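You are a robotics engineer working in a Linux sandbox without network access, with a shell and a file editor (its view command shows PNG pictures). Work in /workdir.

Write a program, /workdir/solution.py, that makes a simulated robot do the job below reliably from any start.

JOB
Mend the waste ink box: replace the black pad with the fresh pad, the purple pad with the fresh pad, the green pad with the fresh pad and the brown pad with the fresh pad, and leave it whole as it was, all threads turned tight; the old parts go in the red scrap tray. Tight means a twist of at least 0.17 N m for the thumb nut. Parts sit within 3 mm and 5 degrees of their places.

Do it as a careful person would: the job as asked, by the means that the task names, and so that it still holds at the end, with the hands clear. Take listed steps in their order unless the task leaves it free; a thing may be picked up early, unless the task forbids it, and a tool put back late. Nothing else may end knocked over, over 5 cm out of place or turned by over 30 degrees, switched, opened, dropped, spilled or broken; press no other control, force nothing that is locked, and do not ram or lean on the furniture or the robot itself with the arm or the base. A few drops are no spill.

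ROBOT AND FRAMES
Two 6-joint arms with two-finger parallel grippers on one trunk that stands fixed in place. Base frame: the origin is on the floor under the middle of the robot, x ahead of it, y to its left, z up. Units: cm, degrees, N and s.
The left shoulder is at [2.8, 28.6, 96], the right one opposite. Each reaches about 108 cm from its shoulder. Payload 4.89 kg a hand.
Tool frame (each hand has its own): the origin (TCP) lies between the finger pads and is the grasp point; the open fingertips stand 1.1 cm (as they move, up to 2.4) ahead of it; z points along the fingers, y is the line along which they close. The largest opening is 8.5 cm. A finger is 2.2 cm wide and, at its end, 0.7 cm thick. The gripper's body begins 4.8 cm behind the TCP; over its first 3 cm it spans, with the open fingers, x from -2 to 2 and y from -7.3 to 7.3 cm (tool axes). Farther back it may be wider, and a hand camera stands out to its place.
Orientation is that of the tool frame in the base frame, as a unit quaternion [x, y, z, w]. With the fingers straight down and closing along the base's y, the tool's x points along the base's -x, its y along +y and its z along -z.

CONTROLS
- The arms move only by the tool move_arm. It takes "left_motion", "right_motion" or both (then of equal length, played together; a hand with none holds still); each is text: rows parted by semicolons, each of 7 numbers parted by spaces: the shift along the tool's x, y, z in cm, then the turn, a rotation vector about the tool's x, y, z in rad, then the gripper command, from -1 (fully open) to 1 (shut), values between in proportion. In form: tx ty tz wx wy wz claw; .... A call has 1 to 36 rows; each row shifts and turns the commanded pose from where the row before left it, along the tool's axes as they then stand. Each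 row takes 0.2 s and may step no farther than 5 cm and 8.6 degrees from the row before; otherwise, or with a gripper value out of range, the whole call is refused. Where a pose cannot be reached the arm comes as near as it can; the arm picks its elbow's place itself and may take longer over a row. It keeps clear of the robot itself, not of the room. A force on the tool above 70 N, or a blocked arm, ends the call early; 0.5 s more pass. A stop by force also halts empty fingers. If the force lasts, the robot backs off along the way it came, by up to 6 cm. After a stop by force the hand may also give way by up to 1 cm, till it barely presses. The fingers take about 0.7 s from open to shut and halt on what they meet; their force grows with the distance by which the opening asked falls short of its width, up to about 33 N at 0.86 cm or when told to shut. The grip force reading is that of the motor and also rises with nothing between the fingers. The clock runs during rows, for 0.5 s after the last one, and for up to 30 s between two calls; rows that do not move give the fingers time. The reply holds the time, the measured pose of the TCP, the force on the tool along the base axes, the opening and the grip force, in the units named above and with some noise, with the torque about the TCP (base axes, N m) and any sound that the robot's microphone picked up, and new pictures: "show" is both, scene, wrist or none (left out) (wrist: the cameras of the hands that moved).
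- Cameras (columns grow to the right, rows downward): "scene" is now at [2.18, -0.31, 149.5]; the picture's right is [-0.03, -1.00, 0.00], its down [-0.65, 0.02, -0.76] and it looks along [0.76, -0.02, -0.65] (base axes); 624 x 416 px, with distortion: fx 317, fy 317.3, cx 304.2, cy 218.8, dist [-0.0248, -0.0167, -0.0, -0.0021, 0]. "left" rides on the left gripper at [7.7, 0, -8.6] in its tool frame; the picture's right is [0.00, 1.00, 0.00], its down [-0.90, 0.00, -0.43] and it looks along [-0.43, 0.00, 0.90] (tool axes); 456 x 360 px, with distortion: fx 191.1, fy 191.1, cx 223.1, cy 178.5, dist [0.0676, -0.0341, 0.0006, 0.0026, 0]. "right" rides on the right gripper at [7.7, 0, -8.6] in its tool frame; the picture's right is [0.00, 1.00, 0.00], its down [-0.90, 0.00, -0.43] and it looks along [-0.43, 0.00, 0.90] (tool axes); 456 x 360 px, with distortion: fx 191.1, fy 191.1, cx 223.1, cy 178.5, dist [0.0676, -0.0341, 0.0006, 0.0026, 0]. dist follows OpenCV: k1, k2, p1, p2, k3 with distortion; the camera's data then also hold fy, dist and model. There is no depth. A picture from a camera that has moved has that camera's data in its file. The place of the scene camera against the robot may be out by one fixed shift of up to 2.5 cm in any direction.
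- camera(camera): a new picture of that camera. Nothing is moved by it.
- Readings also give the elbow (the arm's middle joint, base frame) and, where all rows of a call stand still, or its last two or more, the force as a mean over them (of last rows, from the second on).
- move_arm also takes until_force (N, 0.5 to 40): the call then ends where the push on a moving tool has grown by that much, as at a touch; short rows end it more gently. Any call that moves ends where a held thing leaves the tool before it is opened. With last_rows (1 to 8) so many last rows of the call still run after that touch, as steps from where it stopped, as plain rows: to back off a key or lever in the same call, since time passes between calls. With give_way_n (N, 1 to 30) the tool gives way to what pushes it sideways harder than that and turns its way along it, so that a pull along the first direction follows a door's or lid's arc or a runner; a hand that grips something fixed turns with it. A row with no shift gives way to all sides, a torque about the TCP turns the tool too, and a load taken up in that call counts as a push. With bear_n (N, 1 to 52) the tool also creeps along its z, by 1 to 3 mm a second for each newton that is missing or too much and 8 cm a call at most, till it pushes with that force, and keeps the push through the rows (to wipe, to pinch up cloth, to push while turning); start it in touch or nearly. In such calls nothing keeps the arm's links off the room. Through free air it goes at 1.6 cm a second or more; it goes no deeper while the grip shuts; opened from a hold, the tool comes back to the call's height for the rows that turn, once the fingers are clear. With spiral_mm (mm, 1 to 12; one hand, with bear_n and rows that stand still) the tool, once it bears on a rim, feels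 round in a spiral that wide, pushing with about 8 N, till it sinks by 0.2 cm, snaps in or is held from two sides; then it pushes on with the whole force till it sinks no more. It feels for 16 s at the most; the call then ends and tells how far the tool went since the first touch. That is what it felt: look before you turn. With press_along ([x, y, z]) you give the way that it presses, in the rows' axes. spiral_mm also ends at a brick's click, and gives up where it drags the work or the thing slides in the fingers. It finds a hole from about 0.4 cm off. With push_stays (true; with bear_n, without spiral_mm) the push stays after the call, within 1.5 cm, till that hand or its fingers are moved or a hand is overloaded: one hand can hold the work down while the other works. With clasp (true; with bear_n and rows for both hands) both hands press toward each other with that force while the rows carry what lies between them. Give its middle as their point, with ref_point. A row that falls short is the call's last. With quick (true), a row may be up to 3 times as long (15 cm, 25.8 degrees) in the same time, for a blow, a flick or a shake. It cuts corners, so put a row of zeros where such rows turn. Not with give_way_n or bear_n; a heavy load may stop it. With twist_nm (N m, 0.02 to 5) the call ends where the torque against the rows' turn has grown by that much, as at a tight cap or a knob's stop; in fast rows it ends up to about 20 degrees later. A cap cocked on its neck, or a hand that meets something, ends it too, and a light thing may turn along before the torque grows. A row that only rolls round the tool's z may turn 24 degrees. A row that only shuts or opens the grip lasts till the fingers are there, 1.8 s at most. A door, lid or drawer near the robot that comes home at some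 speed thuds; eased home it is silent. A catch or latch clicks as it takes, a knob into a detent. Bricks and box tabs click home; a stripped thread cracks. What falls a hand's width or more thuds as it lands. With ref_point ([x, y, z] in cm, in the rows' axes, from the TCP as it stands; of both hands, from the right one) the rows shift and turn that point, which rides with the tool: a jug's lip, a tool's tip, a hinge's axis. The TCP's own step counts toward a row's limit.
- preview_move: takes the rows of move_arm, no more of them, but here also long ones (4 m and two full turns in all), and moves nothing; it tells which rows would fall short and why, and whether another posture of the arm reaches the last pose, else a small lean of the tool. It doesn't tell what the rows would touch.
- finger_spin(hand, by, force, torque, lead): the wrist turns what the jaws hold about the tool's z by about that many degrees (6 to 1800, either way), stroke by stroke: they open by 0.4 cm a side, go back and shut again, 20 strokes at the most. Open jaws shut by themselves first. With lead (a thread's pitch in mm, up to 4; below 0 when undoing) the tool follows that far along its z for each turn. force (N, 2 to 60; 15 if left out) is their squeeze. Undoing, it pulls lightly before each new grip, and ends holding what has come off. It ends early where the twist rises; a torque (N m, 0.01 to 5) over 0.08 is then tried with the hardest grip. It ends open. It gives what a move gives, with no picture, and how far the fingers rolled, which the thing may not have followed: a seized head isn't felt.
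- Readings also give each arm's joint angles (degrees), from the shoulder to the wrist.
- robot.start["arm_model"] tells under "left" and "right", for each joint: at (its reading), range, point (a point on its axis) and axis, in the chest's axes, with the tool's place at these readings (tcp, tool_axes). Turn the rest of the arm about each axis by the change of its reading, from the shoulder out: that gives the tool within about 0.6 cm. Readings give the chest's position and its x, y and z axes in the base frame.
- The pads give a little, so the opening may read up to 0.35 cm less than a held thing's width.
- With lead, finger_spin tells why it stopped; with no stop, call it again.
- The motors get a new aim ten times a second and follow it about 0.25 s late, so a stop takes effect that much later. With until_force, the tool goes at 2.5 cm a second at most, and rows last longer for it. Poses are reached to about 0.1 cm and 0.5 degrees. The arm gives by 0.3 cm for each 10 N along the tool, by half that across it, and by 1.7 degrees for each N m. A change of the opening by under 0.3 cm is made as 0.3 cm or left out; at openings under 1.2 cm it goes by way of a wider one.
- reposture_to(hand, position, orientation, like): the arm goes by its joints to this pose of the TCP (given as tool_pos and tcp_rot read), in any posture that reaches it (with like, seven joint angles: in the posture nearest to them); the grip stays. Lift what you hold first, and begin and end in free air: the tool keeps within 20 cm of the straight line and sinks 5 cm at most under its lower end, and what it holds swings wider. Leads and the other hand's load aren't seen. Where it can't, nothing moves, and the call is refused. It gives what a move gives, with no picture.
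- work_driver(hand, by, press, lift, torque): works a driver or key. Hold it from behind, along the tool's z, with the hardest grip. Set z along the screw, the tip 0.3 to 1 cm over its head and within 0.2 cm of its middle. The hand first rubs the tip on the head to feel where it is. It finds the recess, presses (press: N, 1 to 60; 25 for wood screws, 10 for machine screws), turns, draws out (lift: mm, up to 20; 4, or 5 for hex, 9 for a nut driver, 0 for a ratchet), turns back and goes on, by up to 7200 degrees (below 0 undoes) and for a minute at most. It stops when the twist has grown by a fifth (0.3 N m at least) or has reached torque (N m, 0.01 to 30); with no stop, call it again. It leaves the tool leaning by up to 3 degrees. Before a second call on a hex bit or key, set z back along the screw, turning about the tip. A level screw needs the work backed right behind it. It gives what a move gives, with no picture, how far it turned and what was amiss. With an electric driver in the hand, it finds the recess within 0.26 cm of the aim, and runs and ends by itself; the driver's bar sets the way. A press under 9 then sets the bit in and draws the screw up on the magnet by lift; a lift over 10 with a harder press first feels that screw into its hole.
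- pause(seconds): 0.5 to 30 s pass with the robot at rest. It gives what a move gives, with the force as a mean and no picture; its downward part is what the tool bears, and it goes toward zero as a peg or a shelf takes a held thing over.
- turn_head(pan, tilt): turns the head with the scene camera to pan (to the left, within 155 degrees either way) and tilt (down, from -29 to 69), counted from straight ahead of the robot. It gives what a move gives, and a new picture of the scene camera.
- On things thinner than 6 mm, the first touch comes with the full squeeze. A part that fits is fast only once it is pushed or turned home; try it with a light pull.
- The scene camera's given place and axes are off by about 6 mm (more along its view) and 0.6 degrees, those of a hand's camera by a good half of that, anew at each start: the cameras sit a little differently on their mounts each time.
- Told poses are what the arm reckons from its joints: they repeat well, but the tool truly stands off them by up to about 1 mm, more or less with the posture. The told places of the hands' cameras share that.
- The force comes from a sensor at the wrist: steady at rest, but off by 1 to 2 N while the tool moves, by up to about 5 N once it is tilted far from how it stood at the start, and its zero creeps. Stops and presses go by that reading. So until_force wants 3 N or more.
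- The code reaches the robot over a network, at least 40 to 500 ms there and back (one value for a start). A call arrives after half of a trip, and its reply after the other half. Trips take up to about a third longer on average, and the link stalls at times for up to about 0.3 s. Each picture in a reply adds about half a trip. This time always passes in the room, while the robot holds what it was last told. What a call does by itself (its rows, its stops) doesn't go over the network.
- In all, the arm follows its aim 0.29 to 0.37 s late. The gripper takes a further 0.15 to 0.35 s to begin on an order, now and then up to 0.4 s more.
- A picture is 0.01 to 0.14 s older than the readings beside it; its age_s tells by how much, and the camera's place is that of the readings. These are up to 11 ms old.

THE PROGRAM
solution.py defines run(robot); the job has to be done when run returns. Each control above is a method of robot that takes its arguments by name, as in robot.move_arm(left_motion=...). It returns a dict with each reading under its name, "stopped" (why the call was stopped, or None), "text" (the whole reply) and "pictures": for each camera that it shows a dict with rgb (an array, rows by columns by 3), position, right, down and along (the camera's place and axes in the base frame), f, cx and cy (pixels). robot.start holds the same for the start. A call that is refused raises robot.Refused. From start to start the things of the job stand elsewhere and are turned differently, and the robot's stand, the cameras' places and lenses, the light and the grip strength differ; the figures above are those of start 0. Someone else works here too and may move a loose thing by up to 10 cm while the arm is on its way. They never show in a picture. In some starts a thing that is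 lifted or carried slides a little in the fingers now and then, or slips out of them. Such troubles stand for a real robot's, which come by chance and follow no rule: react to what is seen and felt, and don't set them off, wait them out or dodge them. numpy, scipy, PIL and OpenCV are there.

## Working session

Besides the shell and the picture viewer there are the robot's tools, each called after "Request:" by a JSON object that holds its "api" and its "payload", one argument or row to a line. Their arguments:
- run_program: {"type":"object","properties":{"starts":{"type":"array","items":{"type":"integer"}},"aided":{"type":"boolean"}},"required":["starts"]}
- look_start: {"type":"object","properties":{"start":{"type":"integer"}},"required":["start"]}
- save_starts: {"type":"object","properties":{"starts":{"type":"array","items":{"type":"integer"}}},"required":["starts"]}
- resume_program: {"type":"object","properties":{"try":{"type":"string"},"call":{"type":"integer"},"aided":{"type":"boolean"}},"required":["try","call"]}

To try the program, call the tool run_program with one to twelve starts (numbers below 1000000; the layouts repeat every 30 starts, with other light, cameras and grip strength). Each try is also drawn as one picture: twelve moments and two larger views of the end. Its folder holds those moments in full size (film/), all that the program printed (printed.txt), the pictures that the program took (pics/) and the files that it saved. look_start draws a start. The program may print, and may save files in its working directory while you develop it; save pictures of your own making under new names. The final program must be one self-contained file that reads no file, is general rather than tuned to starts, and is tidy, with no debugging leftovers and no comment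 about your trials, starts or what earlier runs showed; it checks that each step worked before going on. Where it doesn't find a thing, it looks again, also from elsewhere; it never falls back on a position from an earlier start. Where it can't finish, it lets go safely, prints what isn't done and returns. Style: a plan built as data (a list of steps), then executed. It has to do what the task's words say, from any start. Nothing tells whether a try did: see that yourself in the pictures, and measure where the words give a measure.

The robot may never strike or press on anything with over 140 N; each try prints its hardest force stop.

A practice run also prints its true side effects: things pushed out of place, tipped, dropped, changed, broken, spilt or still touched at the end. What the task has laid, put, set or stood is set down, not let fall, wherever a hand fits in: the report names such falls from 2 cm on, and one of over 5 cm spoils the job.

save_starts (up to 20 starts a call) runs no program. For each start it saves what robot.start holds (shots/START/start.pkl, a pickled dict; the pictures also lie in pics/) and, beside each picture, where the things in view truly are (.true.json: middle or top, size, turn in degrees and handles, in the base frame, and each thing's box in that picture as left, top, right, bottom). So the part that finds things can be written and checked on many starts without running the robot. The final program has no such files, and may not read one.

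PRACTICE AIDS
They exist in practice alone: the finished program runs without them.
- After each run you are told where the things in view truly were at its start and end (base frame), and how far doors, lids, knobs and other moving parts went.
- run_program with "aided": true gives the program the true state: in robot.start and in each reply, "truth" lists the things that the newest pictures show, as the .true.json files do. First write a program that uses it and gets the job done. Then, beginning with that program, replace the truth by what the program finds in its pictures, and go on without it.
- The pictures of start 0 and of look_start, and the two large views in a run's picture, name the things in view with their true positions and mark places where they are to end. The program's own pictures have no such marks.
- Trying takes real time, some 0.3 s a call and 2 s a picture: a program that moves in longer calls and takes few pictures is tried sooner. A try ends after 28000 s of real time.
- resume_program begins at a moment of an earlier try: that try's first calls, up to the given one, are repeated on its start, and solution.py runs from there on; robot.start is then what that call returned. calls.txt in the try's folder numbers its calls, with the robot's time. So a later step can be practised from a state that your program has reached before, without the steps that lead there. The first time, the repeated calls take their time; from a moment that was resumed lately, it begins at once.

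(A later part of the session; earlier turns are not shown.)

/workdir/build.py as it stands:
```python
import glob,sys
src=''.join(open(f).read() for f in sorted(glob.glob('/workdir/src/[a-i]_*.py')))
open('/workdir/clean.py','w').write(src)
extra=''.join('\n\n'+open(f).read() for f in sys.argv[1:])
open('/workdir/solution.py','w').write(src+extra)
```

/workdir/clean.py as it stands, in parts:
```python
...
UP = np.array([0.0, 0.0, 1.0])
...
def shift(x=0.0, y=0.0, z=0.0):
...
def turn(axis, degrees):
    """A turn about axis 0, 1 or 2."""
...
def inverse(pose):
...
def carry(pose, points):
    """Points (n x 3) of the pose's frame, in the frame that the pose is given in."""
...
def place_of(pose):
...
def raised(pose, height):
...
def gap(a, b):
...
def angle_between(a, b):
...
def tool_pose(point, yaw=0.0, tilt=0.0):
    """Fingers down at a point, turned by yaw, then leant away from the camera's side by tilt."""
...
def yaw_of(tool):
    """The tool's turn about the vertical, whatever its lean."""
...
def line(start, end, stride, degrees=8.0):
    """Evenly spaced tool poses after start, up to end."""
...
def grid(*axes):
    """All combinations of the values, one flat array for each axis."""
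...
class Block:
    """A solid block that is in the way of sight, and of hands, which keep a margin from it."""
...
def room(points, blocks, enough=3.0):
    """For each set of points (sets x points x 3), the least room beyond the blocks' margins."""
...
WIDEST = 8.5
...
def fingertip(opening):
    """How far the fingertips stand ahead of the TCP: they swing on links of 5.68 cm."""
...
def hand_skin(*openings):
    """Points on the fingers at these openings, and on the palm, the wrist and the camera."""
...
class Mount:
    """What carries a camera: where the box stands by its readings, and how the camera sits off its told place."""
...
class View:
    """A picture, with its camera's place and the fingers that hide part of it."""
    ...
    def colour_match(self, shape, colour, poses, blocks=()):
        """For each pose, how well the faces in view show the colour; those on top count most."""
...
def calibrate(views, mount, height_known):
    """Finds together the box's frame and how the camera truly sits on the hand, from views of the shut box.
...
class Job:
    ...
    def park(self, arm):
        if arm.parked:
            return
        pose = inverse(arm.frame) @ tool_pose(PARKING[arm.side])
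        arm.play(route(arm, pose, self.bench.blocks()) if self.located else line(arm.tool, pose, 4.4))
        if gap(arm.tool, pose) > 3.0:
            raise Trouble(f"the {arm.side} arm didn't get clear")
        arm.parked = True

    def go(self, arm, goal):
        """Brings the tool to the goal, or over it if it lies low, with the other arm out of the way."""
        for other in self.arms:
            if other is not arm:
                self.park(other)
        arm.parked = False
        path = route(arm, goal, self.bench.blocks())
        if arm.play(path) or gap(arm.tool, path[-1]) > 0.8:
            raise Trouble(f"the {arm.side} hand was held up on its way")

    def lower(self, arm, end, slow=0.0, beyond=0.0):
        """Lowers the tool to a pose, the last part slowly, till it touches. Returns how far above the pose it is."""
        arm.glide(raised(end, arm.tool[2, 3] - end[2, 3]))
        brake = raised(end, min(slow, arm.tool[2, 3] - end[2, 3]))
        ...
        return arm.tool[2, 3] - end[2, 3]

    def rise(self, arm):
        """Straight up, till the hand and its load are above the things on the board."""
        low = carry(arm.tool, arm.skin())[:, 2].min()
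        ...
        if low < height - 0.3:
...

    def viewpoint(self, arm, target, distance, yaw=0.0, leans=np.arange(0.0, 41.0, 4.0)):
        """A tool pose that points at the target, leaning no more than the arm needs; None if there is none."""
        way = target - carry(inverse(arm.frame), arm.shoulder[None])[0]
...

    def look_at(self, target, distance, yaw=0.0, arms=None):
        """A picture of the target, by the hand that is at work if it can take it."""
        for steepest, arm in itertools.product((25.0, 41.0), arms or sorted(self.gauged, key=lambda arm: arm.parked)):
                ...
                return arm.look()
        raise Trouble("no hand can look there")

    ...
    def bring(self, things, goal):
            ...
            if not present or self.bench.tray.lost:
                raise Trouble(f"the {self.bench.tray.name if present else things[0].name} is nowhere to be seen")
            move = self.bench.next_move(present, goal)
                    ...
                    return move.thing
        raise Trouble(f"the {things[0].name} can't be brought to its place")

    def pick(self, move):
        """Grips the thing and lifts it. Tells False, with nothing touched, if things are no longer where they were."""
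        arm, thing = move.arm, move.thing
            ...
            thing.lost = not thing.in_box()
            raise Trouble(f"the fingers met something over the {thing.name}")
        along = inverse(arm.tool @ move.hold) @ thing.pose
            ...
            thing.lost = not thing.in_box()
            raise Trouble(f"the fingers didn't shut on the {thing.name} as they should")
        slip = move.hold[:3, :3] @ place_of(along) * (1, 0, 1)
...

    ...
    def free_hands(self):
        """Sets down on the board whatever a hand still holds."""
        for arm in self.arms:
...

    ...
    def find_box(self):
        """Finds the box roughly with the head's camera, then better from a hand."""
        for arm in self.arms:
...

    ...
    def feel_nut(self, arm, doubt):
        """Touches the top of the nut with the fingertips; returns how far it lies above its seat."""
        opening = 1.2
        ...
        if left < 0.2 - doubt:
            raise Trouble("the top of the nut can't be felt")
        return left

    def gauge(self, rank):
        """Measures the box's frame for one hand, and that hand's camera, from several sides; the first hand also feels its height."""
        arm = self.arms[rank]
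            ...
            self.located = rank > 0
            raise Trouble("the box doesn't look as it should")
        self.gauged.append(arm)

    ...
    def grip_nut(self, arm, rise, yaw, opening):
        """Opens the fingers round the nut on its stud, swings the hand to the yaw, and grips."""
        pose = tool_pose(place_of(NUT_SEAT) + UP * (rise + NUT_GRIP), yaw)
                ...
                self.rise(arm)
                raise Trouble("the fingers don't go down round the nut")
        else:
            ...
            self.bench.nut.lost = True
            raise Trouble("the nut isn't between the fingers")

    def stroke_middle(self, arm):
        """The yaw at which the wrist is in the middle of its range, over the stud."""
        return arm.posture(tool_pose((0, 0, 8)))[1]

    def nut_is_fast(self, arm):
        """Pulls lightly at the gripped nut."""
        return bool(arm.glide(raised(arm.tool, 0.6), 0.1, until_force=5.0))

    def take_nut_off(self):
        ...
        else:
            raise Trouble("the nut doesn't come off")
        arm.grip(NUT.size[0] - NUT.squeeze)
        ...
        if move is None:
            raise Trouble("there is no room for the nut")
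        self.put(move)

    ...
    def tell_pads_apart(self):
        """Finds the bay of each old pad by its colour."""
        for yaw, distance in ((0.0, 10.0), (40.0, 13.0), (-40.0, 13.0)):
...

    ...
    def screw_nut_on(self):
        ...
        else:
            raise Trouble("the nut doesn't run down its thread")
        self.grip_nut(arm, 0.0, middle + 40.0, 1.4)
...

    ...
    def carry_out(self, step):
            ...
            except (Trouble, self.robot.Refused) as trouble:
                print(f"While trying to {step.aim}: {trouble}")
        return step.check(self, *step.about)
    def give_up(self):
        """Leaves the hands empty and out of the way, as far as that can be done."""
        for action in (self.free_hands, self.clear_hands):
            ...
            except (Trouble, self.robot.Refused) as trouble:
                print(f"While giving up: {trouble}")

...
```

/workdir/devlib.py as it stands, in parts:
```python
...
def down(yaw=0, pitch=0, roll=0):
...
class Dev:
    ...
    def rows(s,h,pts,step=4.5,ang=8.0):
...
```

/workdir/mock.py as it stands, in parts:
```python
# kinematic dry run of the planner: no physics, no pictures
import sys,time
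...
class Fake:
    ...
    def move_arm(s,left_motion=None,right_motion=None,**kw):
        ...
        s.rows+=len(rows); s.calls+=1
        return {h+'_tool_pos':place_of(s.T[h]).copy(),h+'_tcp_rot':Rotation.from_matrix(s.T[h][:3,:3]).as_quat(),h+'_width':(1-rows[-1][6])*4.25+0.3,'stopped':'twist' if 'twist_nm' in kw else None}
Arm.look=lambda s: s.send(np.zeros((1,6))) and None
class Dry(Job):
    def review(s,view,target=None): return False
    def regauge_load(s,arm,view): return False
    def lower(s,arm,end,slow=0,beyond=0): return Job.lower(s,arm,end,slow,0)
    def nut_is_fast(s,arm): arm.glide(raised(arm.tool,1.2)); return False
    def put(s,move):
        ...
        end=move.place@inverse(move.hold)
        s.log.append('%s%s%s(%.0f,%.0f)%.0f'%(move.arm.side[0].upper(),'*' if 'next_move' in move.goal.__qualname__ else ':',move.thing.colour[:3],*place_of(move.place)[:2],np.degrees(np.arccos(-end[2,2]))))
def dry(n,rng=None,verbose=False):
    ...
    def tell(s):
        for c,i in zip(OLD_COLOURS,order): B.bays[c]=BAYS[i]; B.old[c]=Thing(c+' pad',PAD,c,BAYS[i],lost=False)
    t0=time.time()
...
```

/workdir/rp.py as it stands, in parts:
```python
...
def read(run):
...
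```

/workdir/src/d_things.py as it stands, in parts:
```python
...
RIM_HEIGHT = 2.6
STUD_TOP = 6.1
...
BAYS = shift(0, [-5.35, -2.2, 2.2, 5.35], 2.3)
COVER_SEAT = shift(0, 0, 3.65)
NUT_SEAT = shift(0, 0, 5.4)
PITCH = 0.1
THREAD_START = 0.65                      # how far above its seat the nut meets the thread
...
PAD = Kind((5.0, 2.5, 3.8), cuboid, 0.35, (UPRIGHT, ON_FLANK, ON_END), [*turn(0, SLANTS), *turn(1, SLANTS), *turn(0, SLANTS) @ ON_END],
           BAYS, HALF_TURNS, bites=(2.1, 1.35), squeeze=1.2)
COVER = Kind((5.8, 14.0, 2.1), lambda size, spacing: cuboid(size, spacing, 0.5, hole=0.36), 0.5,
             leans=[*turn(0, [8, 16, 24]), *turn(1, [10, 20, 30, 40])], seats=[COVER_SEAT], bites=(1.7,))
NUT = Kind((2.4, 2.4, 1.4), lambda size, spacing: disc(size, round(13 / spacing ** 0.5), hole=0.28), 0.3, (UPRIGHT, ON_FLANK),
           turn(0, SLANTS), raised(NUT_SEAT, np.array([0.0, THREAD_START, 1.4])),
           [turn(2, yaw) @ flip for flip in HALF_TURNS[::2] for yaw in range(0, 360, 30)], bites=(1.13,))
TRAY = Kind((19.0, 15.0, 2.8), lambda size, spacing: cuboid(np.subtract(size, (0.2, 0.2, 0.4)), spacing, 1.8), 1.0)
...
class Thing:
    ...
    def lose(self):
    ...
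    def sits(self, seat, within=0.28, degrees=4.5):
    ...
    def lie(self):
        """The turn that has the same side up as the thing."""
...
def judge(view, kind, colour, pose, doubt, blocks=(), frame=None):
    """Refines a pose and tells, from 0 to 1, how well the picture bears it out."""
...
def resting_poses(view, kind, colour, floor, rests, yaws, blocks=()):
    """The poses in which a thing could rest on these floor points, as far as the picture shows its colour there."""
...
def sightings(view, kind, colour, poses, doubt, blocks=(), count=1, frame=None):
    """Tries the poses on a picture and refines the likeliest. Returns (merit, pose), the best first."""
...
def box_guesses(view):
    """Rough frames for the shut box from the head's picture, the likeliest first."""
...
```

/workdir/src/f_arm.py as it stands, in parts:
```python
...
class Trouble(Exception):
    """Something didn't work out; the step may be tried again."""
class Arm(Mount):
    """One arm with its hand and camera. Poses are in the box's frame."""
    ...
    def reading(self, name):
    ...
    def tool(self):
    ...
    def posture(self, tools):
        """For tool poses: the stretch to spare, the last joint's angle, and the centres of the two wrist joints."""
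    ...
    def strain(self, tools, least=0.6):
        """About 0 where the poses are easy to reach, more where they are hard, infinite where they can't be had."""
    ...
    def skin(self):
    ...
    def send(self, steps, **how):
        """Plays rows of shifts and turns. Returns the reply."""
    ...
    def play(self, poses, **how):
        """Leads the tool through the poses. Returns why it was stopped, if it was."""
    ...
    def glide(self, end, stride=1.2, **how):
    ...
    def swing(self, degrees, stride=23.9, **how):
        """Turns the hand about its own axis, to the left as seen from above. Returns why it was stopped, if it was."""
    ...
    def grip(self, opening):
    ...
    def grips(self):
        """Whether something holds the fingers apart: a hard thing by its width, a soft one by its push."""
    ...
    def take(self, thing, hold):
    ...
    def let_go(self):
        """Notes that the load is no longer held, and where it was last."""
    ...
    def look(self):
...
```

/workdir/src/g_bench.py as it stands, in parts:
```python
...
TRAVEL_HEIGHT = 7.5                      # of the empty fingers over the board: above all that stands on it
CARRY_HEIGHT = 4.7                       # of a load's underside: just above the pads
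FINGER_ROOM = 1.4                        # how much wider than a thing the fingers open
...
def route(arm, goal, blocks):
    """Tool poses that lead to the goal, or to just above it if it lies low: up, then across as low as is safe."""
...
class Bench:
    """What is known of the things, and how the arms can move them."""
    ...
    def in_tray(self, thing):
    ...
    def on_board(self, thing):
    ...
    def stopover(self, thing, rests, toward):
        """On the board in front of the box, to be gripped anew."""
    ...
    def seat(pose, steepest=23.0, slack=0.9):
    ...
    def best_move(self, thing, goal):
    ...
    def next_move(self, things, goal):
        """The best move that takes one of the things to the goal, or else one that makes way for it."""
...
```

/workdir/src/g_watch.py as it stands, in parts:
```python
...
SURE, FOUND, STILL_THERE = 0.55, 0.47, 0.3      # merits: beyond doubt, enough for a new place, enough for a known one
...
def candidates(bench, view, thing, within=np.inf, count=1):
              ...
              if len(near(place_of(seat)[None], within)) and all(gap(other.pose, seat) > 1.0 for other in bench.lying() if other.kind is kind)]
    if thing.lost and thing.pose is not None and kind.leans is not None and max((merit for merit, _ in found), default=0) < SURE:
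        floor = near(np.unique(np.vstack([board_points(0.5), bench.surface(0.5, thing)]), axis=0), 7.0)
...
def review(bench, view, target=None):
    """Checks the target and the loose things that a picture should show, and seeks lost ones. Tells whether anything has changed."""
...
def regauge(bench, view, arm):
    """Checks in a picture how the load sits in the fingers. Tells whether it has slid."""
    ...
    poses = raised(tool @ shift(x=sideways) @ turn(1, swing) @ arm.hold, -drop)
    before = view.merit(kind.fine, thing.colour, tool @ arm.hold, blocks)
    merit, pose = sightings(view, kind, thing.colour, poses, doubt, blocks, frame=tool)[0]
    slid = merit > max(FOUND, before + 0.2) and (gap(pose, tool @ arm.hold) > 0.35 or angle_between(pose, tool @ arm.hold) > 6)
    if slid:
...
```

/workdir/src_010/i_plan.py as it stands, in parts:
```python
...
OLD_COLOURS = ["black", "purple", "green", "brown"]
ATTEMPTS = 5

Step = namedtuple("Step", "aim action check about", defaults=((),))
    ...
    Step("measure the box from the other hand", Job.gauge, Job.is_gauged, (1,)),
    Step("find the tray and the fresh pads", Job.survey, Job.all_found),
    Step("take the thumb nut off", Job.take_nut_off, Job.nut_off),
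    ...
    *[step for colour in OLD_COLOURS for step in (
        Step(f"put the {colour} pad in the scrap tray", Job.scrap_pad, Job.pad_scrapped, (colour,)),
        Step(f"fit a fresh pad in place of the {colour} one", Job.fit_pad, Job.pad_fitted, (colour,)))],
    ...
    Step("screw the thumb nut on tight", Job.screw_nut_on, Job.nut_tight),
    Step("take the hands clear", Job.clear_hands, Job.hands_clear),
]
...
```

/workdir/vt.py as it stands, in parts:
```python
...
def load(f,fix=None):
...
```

```bash
cd /workdir && python3 - <<'EOF'
def sub(path, old, new):
    s=open(path).read(); assert s.count(old)==1,(path,old,s.count(old)); open(path,'w').write(s.replace(old,new))
p='src/g_watch.py'
sub(p,'''    before = view.merit(kind.fine, thing.colour, tool @ arm.hold, blocks)
''','''    before, _ = judge(view, kind, thing.colour, tool @ arm.hold, doubt, blocks, tool)
''')
sub(p,'''max(FOUND, before + 0.2) and (gap(pose, tool @ arm.hold) > 0.35 or angle_between(pose, tool @ arm.hold) > 6)''','''max(SURE, before + 0.25) and (gap(pose, tool @ arm.hold) > 1.0 or angle_between(pose, tool @ arm.hold) > 10)''')
sub(p,"and kind.leans is not None and","and len(kind.leans) and")
EOF
cat > src/h_job.py <<'EOF'


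# ------------------------------------------------------------------- the job

TOUCH = 3.5                              # N
NUT_GRIP = 2.0                           # height of the TCP over the nut's middle while it is turned
STROKE = 280.0
LEAST_TWIST, AIMED_TWIST = 0.22, 0.29    # N m; both leave a margin over the 0.17 that is asked
PARKING = {"left": (50.0, 42.0, 105.0), "right": (50.0, -42.0, 105.0)}
HEAD_TURNS = [(0, 42), (-25, 42), (25, 42), (0, 30)]
LOOKOUTS = [(8, 0), (-19, 0), (22, 0), (-4, 50), (16, -50), (-16, -50)]     # along the board, and the hand's yaw


class Job:
    def __init__(self, robot):
        self.robot = robot
        readings = dict(robot.start)
        self.arms = [Arm(robot, side, readings) for side in PARKING]
        self.bench = Bench(self.arms)
        self.gauged = []
        self.located = self.tight = self.inspected = False

    # Getting about.

    def park(self, arm):
        if arm.parked:
            return
        pose = inverse(arm.frame) @ tool_pose(PARKING[arm.side])
        arm.play(route(arm, pose, self.bench.blocks()) if self.located else line(arm.tool, pose, 4.4))
        if gap(arm.tool, pose) > 3.0:
            raise Trouble(f"the {arm.side} arm didn't get clear")
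        arm.parked = True

    def go(self, arm, goal):
        """Brings the tool to the goal, or over it if it lies low, with the other arm out of the way."""
        for other in self.arms:
            if other is not arm:
                self.park(other)
        arm.parked = False
        path = route(arm, goal, self.bench.blocks())
        if arm.play(path) or gap(arm.tool, path[-1]) > 0.8:
            arm.send(np.zeros((4, 6)))
            raise Trouble(f"the {arm.side} hand was held up on its way")

    def lower(self, arm, end, slow=0.0, beyond=0.0):
        """Lowers the tool to a pose, the last part slowly, till it touches. Returns how far above the pose it is."""
        arm.glide(raised(end, arm.tool[2, 3] - end[2, 3]))
        brake = raised(end, min(slow, arm.tool[2, 3] - end[2, 3]))
        arm.play(np.concatenate([line(arm.tool, brake, 0.5), line(brake, raised(end, -beyond), 0.17)]), until_force=TOUCH)
        return arm.tool[2, 3] - end[2, 3]

    def rise(self, arm):
        """Straight up, till the hand and its load are above the things on the board."""
        low = carry(arm.tool, arm.skin())[:, 2].min()
        height = CARRY_HEIGHT if arm.load else TRAVEL_HEIGHT
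        if low < height - 0.3:
            arm.glide(raised(arm.tool, height - low), 0.8)

    def viewpoint(self, arm, target, distance, yaw, leans):
        """A tool pose that points at the target, leaning no more than the arm needs; None if there is none."""
        way = target - carry(inverse(arm.frame), arm.shoulder[None])[0]
        heading = np.degrees(np.arctan2(way[1], way[0]))
        poses = tool_pose(target, heading, leans) @ turn(2, heading - yaw) @ shift(z=-distance)
        fit = np.isfinite(arm.strain(poses, least=1.5)) & (room(carry(poses, hand_skin(WIDEST)), self.bench.blocks()) > 1.0)
        return poses[fit.argmax()] if fit.any() else None

    def look_at(self, target, distance, yaw=0.0, arms=None):
        """A picture of the target, by the hand that is at work if it can take it."""
        arms = arms or [arm for arm in self.arms if arm.load] or sorted(self.gauged, key=lambda arm: arm.parked)
        for steepest, arm in itertools.product((25.0, 41.0), arms):
            pose = self.viewpoint(arm, np.array(target, float), distance, yaw, np.arange(8.0 * (distance > 15), steepest, 4.0))
            if pose is not None:
                self.go(arm, pose)
                if not arm.load:
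                    arm.grip(WIDEST)
                return arm.look()
        raise Trouble("no hand can look there")

    def search(self, needed=()):
        """Looks over the board till it has found the needed things, and those lost lately: first where they last were."""
        wanted = [thing for thing in self.bench.things() if thing.sought or (thing.lost and thing in needed)]
        stations = [([thing], np.clip(thing.pose[1, 3], -24, 24), 0, 14.0) for thing in wanted if thing.pose is not None and thing.kind is not TRAY]
        for things, along, yaw, distance in stations + [(wanted, *lookout, 21.5) for lookout in LOOKOUTS]:
            if any(thing.lost for thing in things):
                review(self.bench, self.look_at((-2.0, along, 0.0), distance, yaw))
        for thing in wanted:
            thing.sought = False

    # Picking up and putting down.

    def bring(self, things, goal):
        """Takes one of the things to the goal; by way of the board, or making room first, if one move won't do."""
        for _ in range(8):
            self.search([self.bench.tray] + (things if all(thing.lost for thing in things) else []))
            present = [thing for thing in things if not thing.lost]
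            if not present or self.bench.tray.lost:
                raise Trouble(f"the {self.bench.tray.name if present else things[0].name} is nowhere to be seen")
            move = self.bench.next_move(present, goal)
            if self.pick(move):
                self.put(move)
                if move.thing in things and move.goal == goal:
                    return
        raise Trouble(f"the {things[0].name} can't be brought to its place")

    def pick(self, move):
        """Grips the thing and lifts it. Tells False, with nothing touched, if things are no longer where they were."""
        arm, thing = move.arm, move.thing
        self.go(arm, thing.pose @ inverse(move.hold))
        arm.opening = move.width + FINGER_ROOM
        if review(self.bench, arm.look(), thing):
            return False
        if self.lower(arm, thing.pose @ inverse(move.hold)) > 0.3:
            self.back_off(arm, thing, f"the fingers met something over the {thing.name}")
        offset = place_of(inverse(arm.tool) @ thing.pose) - place_of(move.hold)
        arm.grip(move.width - thing.kind.squeeze)
        if not arm.grips() or arm.reading("width") > move.width + 0.3:
            arm.grip(move.width + FINGER_ROOM)
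            self.back_off(arm, thing, f"the fingers didn't shut on the {thing.name} as they should")
        arm.take(thing, shift(*offset * (1, 0, 1)) @ move.hold)
        self.rise(arm)
        return True

    def back_off(self, arm, thing, reason):
        self.rise(arm)
        thing.lose()
        raise Trouble(reason)

    def put(self, move):
        """Carries the load to the move's place, or to another of its goal if things have changed; sets it down and looks at it."""
        arm, thing, tries = move.arm, move.thing, 0
        for _ in range(5):
            self.go(arm, move.place @ inverse(arm.hold))
            view = arm.look()
            if not any([regauge(self.bench, view, arm), review(self.bench, view)]):
                if self.set_down(move):
                    review(self.bench, arm.look(), thing)
                    return
                tries += 1
            if self.bench.tray.lost:
                self.search()
            move = self.bench.best_move(thing, move.goal)
            if move is None or tries == 2:
                break
        raise Trouble(f"the {thing.name} can't be set down in its place")

    def set_down(self, move):
        """Lowers the load, feeling for the way into a tight place, and lets go if it gets down. Tells whether it did."""
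        arm, thing, goal = move.arm, move.thing, move.goal(move.thing)
        end = move.place @ inverse(arm.hold)
        left, before = self.lower(arm, end, slow=2.6 if goal.tight else 0.8, beyond=0.5), np.inf
        while goal.tight and 0.4 < left < min(before - 0.15, 3.0):
            arm.send(np.zeros((2, 6)), bear_n=6, spiral_mm=4, press_along=[round(-float(value), 4) for value in arm.tool[2, :3]])
            left, before = arm.tool[2, 3] - end[2, 3], left
        if left < goal.slack:
            arm.let_go()
            thing.pose = move.place
            arm.grip(move.width + FINGER_ROOM)
        elif not goal.tight:
            self.bench.snags.append(Block(move.place, thing.kind.size))
        self.rise(arm)
        return not arm.load

    def free_hands(self):
        """Sets down on the board whatever a hand still holds."""
        for arm in self.arms:
            if arm.load:
                here = arm.tool
                move = self.bench.best_move(arm.load, lambda it: self.bench.stopover(it, [it.lie()], here))
                if move is None:
                    raise Trouble(f"there is no room to set the {arm.load.name} down")
                self.put(move)

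    # The thumb nut on its stud.

    def feel_nut(self, arm, doubt):
        """Touches the top of the nut with the fingertips; returns how far it lies above its seat."""
        opening = 1.2
        end = tool_pose((0, 0, STUD_TOP + fingertip(opening)))
        self.go(arm, raised(end, doubt + 0.5))
        arm.grip(opening)
        left = self.lower(arm, end, slow=doubt, beyond=min(doubt, 1.2))
        self.rise(arm)
        if left < 0.2 - min(doubt, 1.2):
            raise Trouble("the top of the nut can't be felt")
        return left

    def grip_nut(self, arm, rise, yaw, opening):
        """Opens the fingers round the nut on its stud, swings the hand to the yaw, and grips."""
        pose = tool_pose(place_of(NUT_SEAT) + UP * (rise + NUT_GRIP), yaw)
        if gap(arm.tool, pose) > 1.0:
            self.go(arm, pose)
            arm.grip(NUT.size[0] + FINGER_ROOM)
            if self.lower(arm, pose) > 0.3:
                self.back_off(arm, self.bench.nut, "the fingers don't go down round the nut")
        else:
            arm.grip(NUT.size[0] + 1.1)
            arm.swing(yaw - yaw_of(arm.tool))
            arm.glide(pose)
        arm.grip(opening)
        if not arm.grips() or arm.reading("width") < NUT.size[0] - 0.6:
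            arm.grip(NUT.size[0] + FINGER_ROOM)
            self.back_off(arm, self.bench.nut, "the nut isn't between the fingers")

    def stroke_middle(self, arm):
        """The yaw at which the wrist is in the middle of its range, over the stud."""
        return arm.posture(tool_pose((0, 0, 8)))[1]

    def nut_on_stud(self):
        nut = self.bench.nut
        return not nut.lost and np.hypot(*place_of(nut.pose)[:2]) < 0.4 and nut.pose[2, 3] < NUT_SEAT[2, 3] + THREAD_START + 0.35

    def nut_is_fast(self, arm):
        """Pulls lightly at the gripped nut."""
        return bool(arm.glide(raised(arm.tool, 0.6), 0.1, until_force=5.0))

    def tighten(self, arm):
        """Turns the seated nut on in small steps, with the hardest grip. Returns the greatest twist felt."""
        self.grip_nut(arm, 0.0, self.stroke_middle(arm) + 60.0, 0.0)
        twists = []
        while len(twists) < 40 and (not twists or twists[-1] < AIMED_TWIST):
            arm.swing(-3.0)
            twists.append(arm.reading("torque")[2])
        arm.grip(NUT.size[0] + FINGER_ROOM)
        self.rise(arm)
        return max(twists) - arm.reading("torque")[2]

    # The steps. Each has a check that tells whether it is done.

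    def find_box(self):
        """Finds the box roughly with the head's camera, then better from a hand."""
        for arm in self.arms:
            self.park(arm)
        floor = np.stack(grid(np.arange(-8, 6, 0.35), np.arange(-7, 7, 0.35), [RIM_HEIGHT]), -1)
        for head in [None, *HEAD_TURNS]:
            reply = self.robot.turn_head(pan=head[0], tilt=head[1]) if head else self.robot.camera(camera="scene")
            for frame in box_guesses(View(reply["pictures"]["scene"], Mount())):
                for arm in self.arms:
                    arm.frame = frame
                self.arms.sort(key=lambda arm: -arm.posture(tool_pose((0, 0, 10)))[0])
                view = self.look_at((-2.0, 0.0, 0.0), 21.5, arms=self.arms[:1])
                poses = resting_poses(view, COVER, "blue", floor, COVER.rests, np.arange(-30.0, 31.0, 3.0))
                for merit, pose in sightings(view, COVER, "blue", poses, (0.5, 0.5, 0.7, 0, 0, 6))[:1]:
                    if merit > FOUND:
                        for arm in self.arms:
                            arm.frame = frame @ raised(pose, COVER_SEAT[2, 3] - pose[2, 3]) @ inverse(COVER_SEAT)
                        self.located = True
                        return
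                self.park(self.arms[0])

    def box_found(self):
        return self.located

    def gauge(self, rank):
        """Measures the box's frame for one hand, and that hand's camera, from several sides; the first hand also feels its height."""
        if not self.located:
            self.find_box()
        arm = self.arms[rank]
        arm.frame, arm.fix = self.arms[0].frame, np.eye(4)
        views = [self.look_at((-2.0, 0.0, 0.0), 21.5, arms=[arm])]
        views += [self.look_at((0.0, 0.0, RIM_HEIGHT), 9.0, yaw, [arm]) for yaw in (-80.0, 0.0, 80.0)]
        met = calibrate(views, arm, height_known=rank > 0)
        if rank == 0 and met > FOUND:
            arm.frame = arm.frame @ shift(z=self.feel_nut(arm, 1.5))
            met = calibrate(views, arm, height_known=True)
        if met < FOUND:
            self.located = rank > 0
            raise Trouble("the box doesn't look as it should")
        self.gauged.append(arm)

    def is_gauged(self, rank):
        return self.arms[rank] in self.gauged

    def find_all(self):
        self.search(self.bench.things())

    def all_found(self):
        return not any(thing.lost for thing in self.bench.things())

    def take_nut_off(self):
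        arm, nut = self.arms[0], self.bench.nut
        if not self.nut_on_stud():
            self.bring([nut], self.bench.aside)
            return
        for count in range(14):
            rise = min(count * PITCH * STROKE / 360, THREAD_START)
            self.grip_nut(arm, rise, self.stroke_middle(arm) - STROKE / 2, 1.6 if count == 0 else 1.95)
            arm.swing(STROKE)
            if not self.nut_is_fast(arm):
                break
        else:
            raise Trouble("the nut doesn't come off")
        arm.grip(NUT.size[0] - NUT.squeeze)
        arm.take(nut, inverse(tool_pose(UP * NUT_GRIP)))
        arm.glide(raised(arm.tool, 1.0), 0.5)
        move = self.bench.best_move(nut, self.bench.aside)
        if move is None:
            raise Trouble("there is no room for the nut")
        self.put(move)

    def nut_off(self):
        return self.bench.on_board(self.bench.nut)

    def take_cover_off(self):
        self.bring([self.bench.cover], self.bench.aside)

    def cover_off(self):
        return self.bench.on_board(self.bench.cover)

    def tell_pads_apart(self):
        """Finds the bay of each old pad by its colour."""
        for yaw, distance in ((0.0, 10.0), (40.0, 13.0), (-40.0, 13.0)):
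            view = self.look_at((0.0, 0.0, RIM_HEIGHT), distance, yaw)
            blocks = self.bench.blocks() + [Block(bay, PAD.size) for bay in BAYS]
            match = np.array([view.colour_match(PAD.fine, colour, BAYS, blocks) for colour in OLD_COLOURS])
            order = max(itertools.permutations(range(len(BAYS))), key=lambda bays: match[range(len(bays)), bays].sum())
            if np.sort(match[range(len(order)), order])[1] > 0.3:
                for colour, bay in zip(OLD_COLOURS, order):
                    self.bench.bays[colour] = BAYS[bay]
                    self.bench.old[colour] = Thing(f"{colour} pad", PAD, colour, BAYS[bay], lost=False, stuck=True)
                return

    def pads_told_apart(self):
        return bool(self.bench.old)

    def scrap_pad(self, colour):
        self.bring([self.bench.old[colour]], self.bench.scrap)

    def pad_scrapped(self, colour):
        return self.bench.in_tray(self.bench.old[colour])

    def fit_pad(self, colour):
        spare = [pad for pad in self.bench.fresh if not any(pad.sits(bay) for bay in BAYS)]
        astray = [pad for pad in spare if not pad.lost and not self.bench.on_board(pad)]
        self.bring(astray or spare, self.bench.seat(self.bench.bays[colour]))

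    def pad_fitted(self, colour):
        return any(pad.sits(self.bench.bays[colour]) for pad in self.bench.fresh)

    def put_cover_on(self):
        self.bring([self.bench.cover], self.bench.seat(COVER_SEAT))

    def cover_on(self):
        return self.bench.cover.sits(COVER_SEAT)

    def screw_nut_on(self):
        arm, nut = self.arms[0], self.bench.nut
        if not self.nut_on_stud():
            self.bring([nut], self.bench.seat(raised(NUT_SEAT, THREAD_START), steepest=2.0, slack=0.4))
        if self.nut_on_stud():
            nut.pose = raised(NUT_SEAT, self.feel_nut(arm, 1.6))
        if not self.nut_on_stud():
            raise Trouble("the nut doesn't sit on its stud")
        for count in range(16):
            rise = max(nut.pose[2, 3] - NUT_SEAT[2, 3] - count * PITCH * STROKE / 360, 0.0)
            self.grip_nut(arm, rise, self.stroke_middle(arm) + STROKE / 2, 1.95)
            arm.glide(raised(arm.tool, -0.1))
            if arm.swing(-STROKE, 14.0, twist_nm=0.08):
                break
        else:
            raise Trouble("the nut doesn't run down its thread")
        twist = self.tighten(arm)
        nut.pose = raised(NUT_SEAT, self.feel_nut(arm, 0.8))
        self.tight = twist > LEAST_TWIST and gap(nut.pose, NUT_SEAT) < 0.2

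    def nut_tight(self):
        return self.tight

    def inspect_tray(self):
        """Looks at the tray once more, and puts back any old pad that is no longer in it."""
        review(self.bench, self.look_at((-2.0, self.bench.tray.pose[1, 3], 0.0), 14.0))
        self.search()
        for colour in OLD_COLOURS:
            if not self.pad_scrapped(colour):
                self.scrap_pad(colour)
        self.inspected = True

    def tray_inspected(self):
        return self.inspected and all(self.pad_scrapped(colour) for colour in OLD_COLOURS)

    def clear_hands(self):
        for arm in self.arms:
            self.park(arm)

    def hands_clear(self):
        return all(arm.parked and not arm.load for arm in self.arms)

    # Working through the plan.

    def carry_out(self, step):
        """Works at a step till its check holds, first putting right what a mishap has left. Tells whether it holds."""
        for attempt in range(ATTEMPTS + 1):
            try:
                self.free_hands()
                self.search()
                if step.check(self, *step.about):
                    return True
                if attempt < ATTEMPTS:
                    step.action(self, *step.about)
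            except (Trouble, self.robot.Refused) as trouble:
                print(f"While trying to {step.aim}: {trouble}")
        return False

    def give_up(self):
        """Leaves the hands empty and out of the way, as far as that can be done."""
        for action in (self.free_hands, self.clear_hands):
            try:
                action()
            except (Trouble, self.robot.Refused) as trouble:
                print(f"While giving up: {trouble}")
EOF
python3 - <<'EOF'
def sub(path, old, new):
    s=open(path).read(); assert s.count(old)==1,(path,old,s.count(old)); open(path,'w').write(s.replace(old,new))
p='/workdir/src/i_plan.py'
sub(p,'Job.survey, Job.all_found','Job.find_all, Job.all_found')
sub(p,'''    Step("take the hands clear"''','''    Step("see that the old pads lie in the tray", Job.inspect_tray, Job.tray_inspected),
    Step("take the hands clear"''')
sub(p,'ATTEMPTS = 5','ATTEMPTS = 6')
p='/workdir/mock.py'
sub(p,'''    def review(s,view,target=None): return False
    def regauge_load(s,arm,view): return False
''','''    def feel_nut(s,arm,doubt): Job.go(s,arm,tool_pose((0,0,10))); return 0.6
    def tighten(s,arm): s.grip_nut(arm,0,s.stroke_middle(arm)+60,1.5); arm.swing(-120); arm.grip(3.8); s.rise(arm); return .3
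''')
sub(p,'class Dry(Job):','''clean.review=lambda *a: False
clean.regauge=lambda *a: False
class Dry(Job):''')
sub(p,"'next_move' in","'preparations' in")
sub(p,"BAYS[i],lost=False)","BAYS[i],lost=False,stuck=True)")
sub(p,"h+'_width':(1-rows[-1][6])*4.25+0.3,","h+'_width':(1-rows[-1][6])*4.25+0.4,")
EOF
python3 build.py && (python3 mock.py "[29,0,1,2]" & python3 mock.py "[3,4,5]" 1; wait) 2>&1 | cut -c1-420
```

```text
3 [82 -8] 11s cpu 355s sim R:yel(0,-11)0 R:blu(-11,7)0 R:bla(-10,-20)0 R:whi(0,-5)7 R:pur(-6,-20)0 R:whi(0,5)7 R:gre(-3,-20)0 L:whi(0,2)7 R:bro(1,-20)0 R*whi(-10,-4)45 R:whi(0,-2)0 R:blu(0,0)0 R:yel(0,0)0
4 [ 77 -13] 11s cpu 349s sim R:yel(-7,-9)0 R:blu(-4,21)7 R:bla(-10,-20)0 R:whi(0,2)0 R:pur(-6,-20)0 R:whi(0,5)0 R:gre(-3,-20)0 R*whi(-10,-2)0 R:whi(0,-5)0 R:bro(1,-20)0 R:whi(0,-2)0 R:blu(0,0)0 R:yel(0,0)0
5 [87 -3] 10s cpu 369s sim R:yel(-7,-9)0 R:blu(-11,22)14 R:bla(-6,-17)0 R:whi(0,-5)7 R:pur(-1,-20)0 R:whi(0,-2)21 R:gre(3,-20)14 L:whi(0,5)7 R:bro(-5,-24)7 R*whi(-10,2)45 R:whi(0,2)7 R:blu(0,0)14 R:yel(0,0)0
29 [82  2] 40s cpu 357s sim L:yel(-7,-9)0 L:yel(-1,-11)7 L:blu(-11,-4)0 L:bla(-6,-17)7 L:whi(0,5)0 L:pur(-7,-20)7 L:whi(0,2)0 L:gre(-1,-20)14 L:whi(0,-2)0 R:bro(3,-20)0 L:whi(0,-5)0 L:blu(0,0)0 L:yel(0,0)0
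0 [87 -3] 9s cpu 346s sim R:yel(-7,-9)0 L:blu(2,17)7 R:bla(-10,-20)14 R:whi(0,5)14 R:pur(-3,-17)7 R:whi(0,2)7 R:gre(1,-20)0 R:whi(0,-2)21 R:bro(-6,-24)0 L:whi(0,-5)21 L:blu(0,0)14 R:yel(0,0)0
1 [ 82 -13] 9s cpu 326s sim R:yel(-7,-9)0 R:blu(0,22)7 R:bla(-10,-20)0 R:whi(0,5)0 R:pur(-6,-20)0 R:whi(0,2)7 R:gre(-3,-20)0 R:whi(0,-2)0 R:bro(1,-20)0 R:whi(0,-5)7 R:blu(0,0)7 R:yel(0,0)0
2 [87  2] 10s cpu 376s sim L:yel(-7,-9)0 L:blu(-6,15)7 L:bla(-10,-20)14 L:whi(0,5)0 L:pur(-6,-20)14 L:whi(0,2)7 R:gre(0,-17)7 L:whi(0,-2)7 R:bro(0,-20)7 L*whi(-10,-2)0 L:whi(0,-5)14 L:blu(0,0)7 L:yel(0,0)0
```

```bash
cd /workdir && python3 - <<'EOF'
import pickle,numpy as np
R=pickle.load(open('tmp/ev.pkl','rb'))
q=lambda a:np.round(np.percentile(a,[0,10,50,90,100]),2).tolist() if len(a) else ''
for c in dict.fromkeys(r['c'] for r in R):
    for lo,hi in((.2,.45),(.45,1.1)):
        S=[r for r in R if r['c']==c and lo<=r['share']<hi and r['box']]
        if S: print(c,lo,len(S),'merit',q([r['merit'] for r in S]),'err',q([r['err'] for r in S])[2:],'hue',q([r['hue'] for r in S])[:3])
EOF
python3 build.py spy.py
```

```text
white 0.2 15 merit [0.09, 0.39, 0.57, 0.69, 0.75] err [0.12, 0.22, 0.3] hue [0.02, 0.7, 0.92]
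white 0.45 104 merit [0.55, 0.68, 0.77, 0.87, 0.93] err [0.12, 0.22, 0.26] hue [0.55, 0.93, 0.96]
blue 0.2 4 merit [0.52, 0.53, 0.55, 0.62, 0.64] err [0.2, 0.22, 0.23] hue [0.83, 0.86, 0.96]
blue 0.45 23 merit [0.63, 0.69, 0.8, 0.87, 0.9] err [0.12, 0.19, 0.2] hue [0.73, 0.78, 0.96]
yellow 0.45 7 merit [0.54, 0.56, 0.71, 0.75, 0.75] err [0.13, 0.18, 0.23] hue [0.94, 0.94, 0.95]
black 0.2 2 merit [0.24, 0.26, 0.36, 0.45, 0.48] err [0.08, 0.09, 0.09] hue [0.11, 0.14, 0.26]
black 0.45 43 merit [0.34, 0.47, 0.55, 0.72, 0.79] err [0.11, 0.19, 0.28] hue [0.86, 0.98, 1.0]
purple 0.2 3 merit [0.35, 0.35, 0.35, 0.36, 0.36] err [0.21, 0.21, 0.21] hue [1.0, 1.0, 1.0]
purple 0.45 52 merit [0.58, 0.63, 0.7, 0.75, 0.78] err [0.09, 0.19, 0.26] hue [0.96, 0.98, 1.0]
green 0.2 3 merit [0.35, 0.37, 0.45, 0.48, 0.49] err [0.08, 0.13, 0.15] hue [0.84, 0.87, 0.98]
green 0.45 58 merit [0.53, 0.61, 0.64, 0.73, 0.78] err [0.07, 0.16, 0.24] hue [0.9, 0.97, 0.99]
brown 0.2 11 merit [0.22, 0.3, 0.45, 0.57, 0.58] err [0.24, 0.26, 0.28] hue [0.8, 0.84, 0.9]
brown 0.45 73 merit [0.48, 0.62, 0.7, 0.76, 0.86] err [0.06, 0.2, 0.26] hue [0.82, 0.91, 0.97]
```

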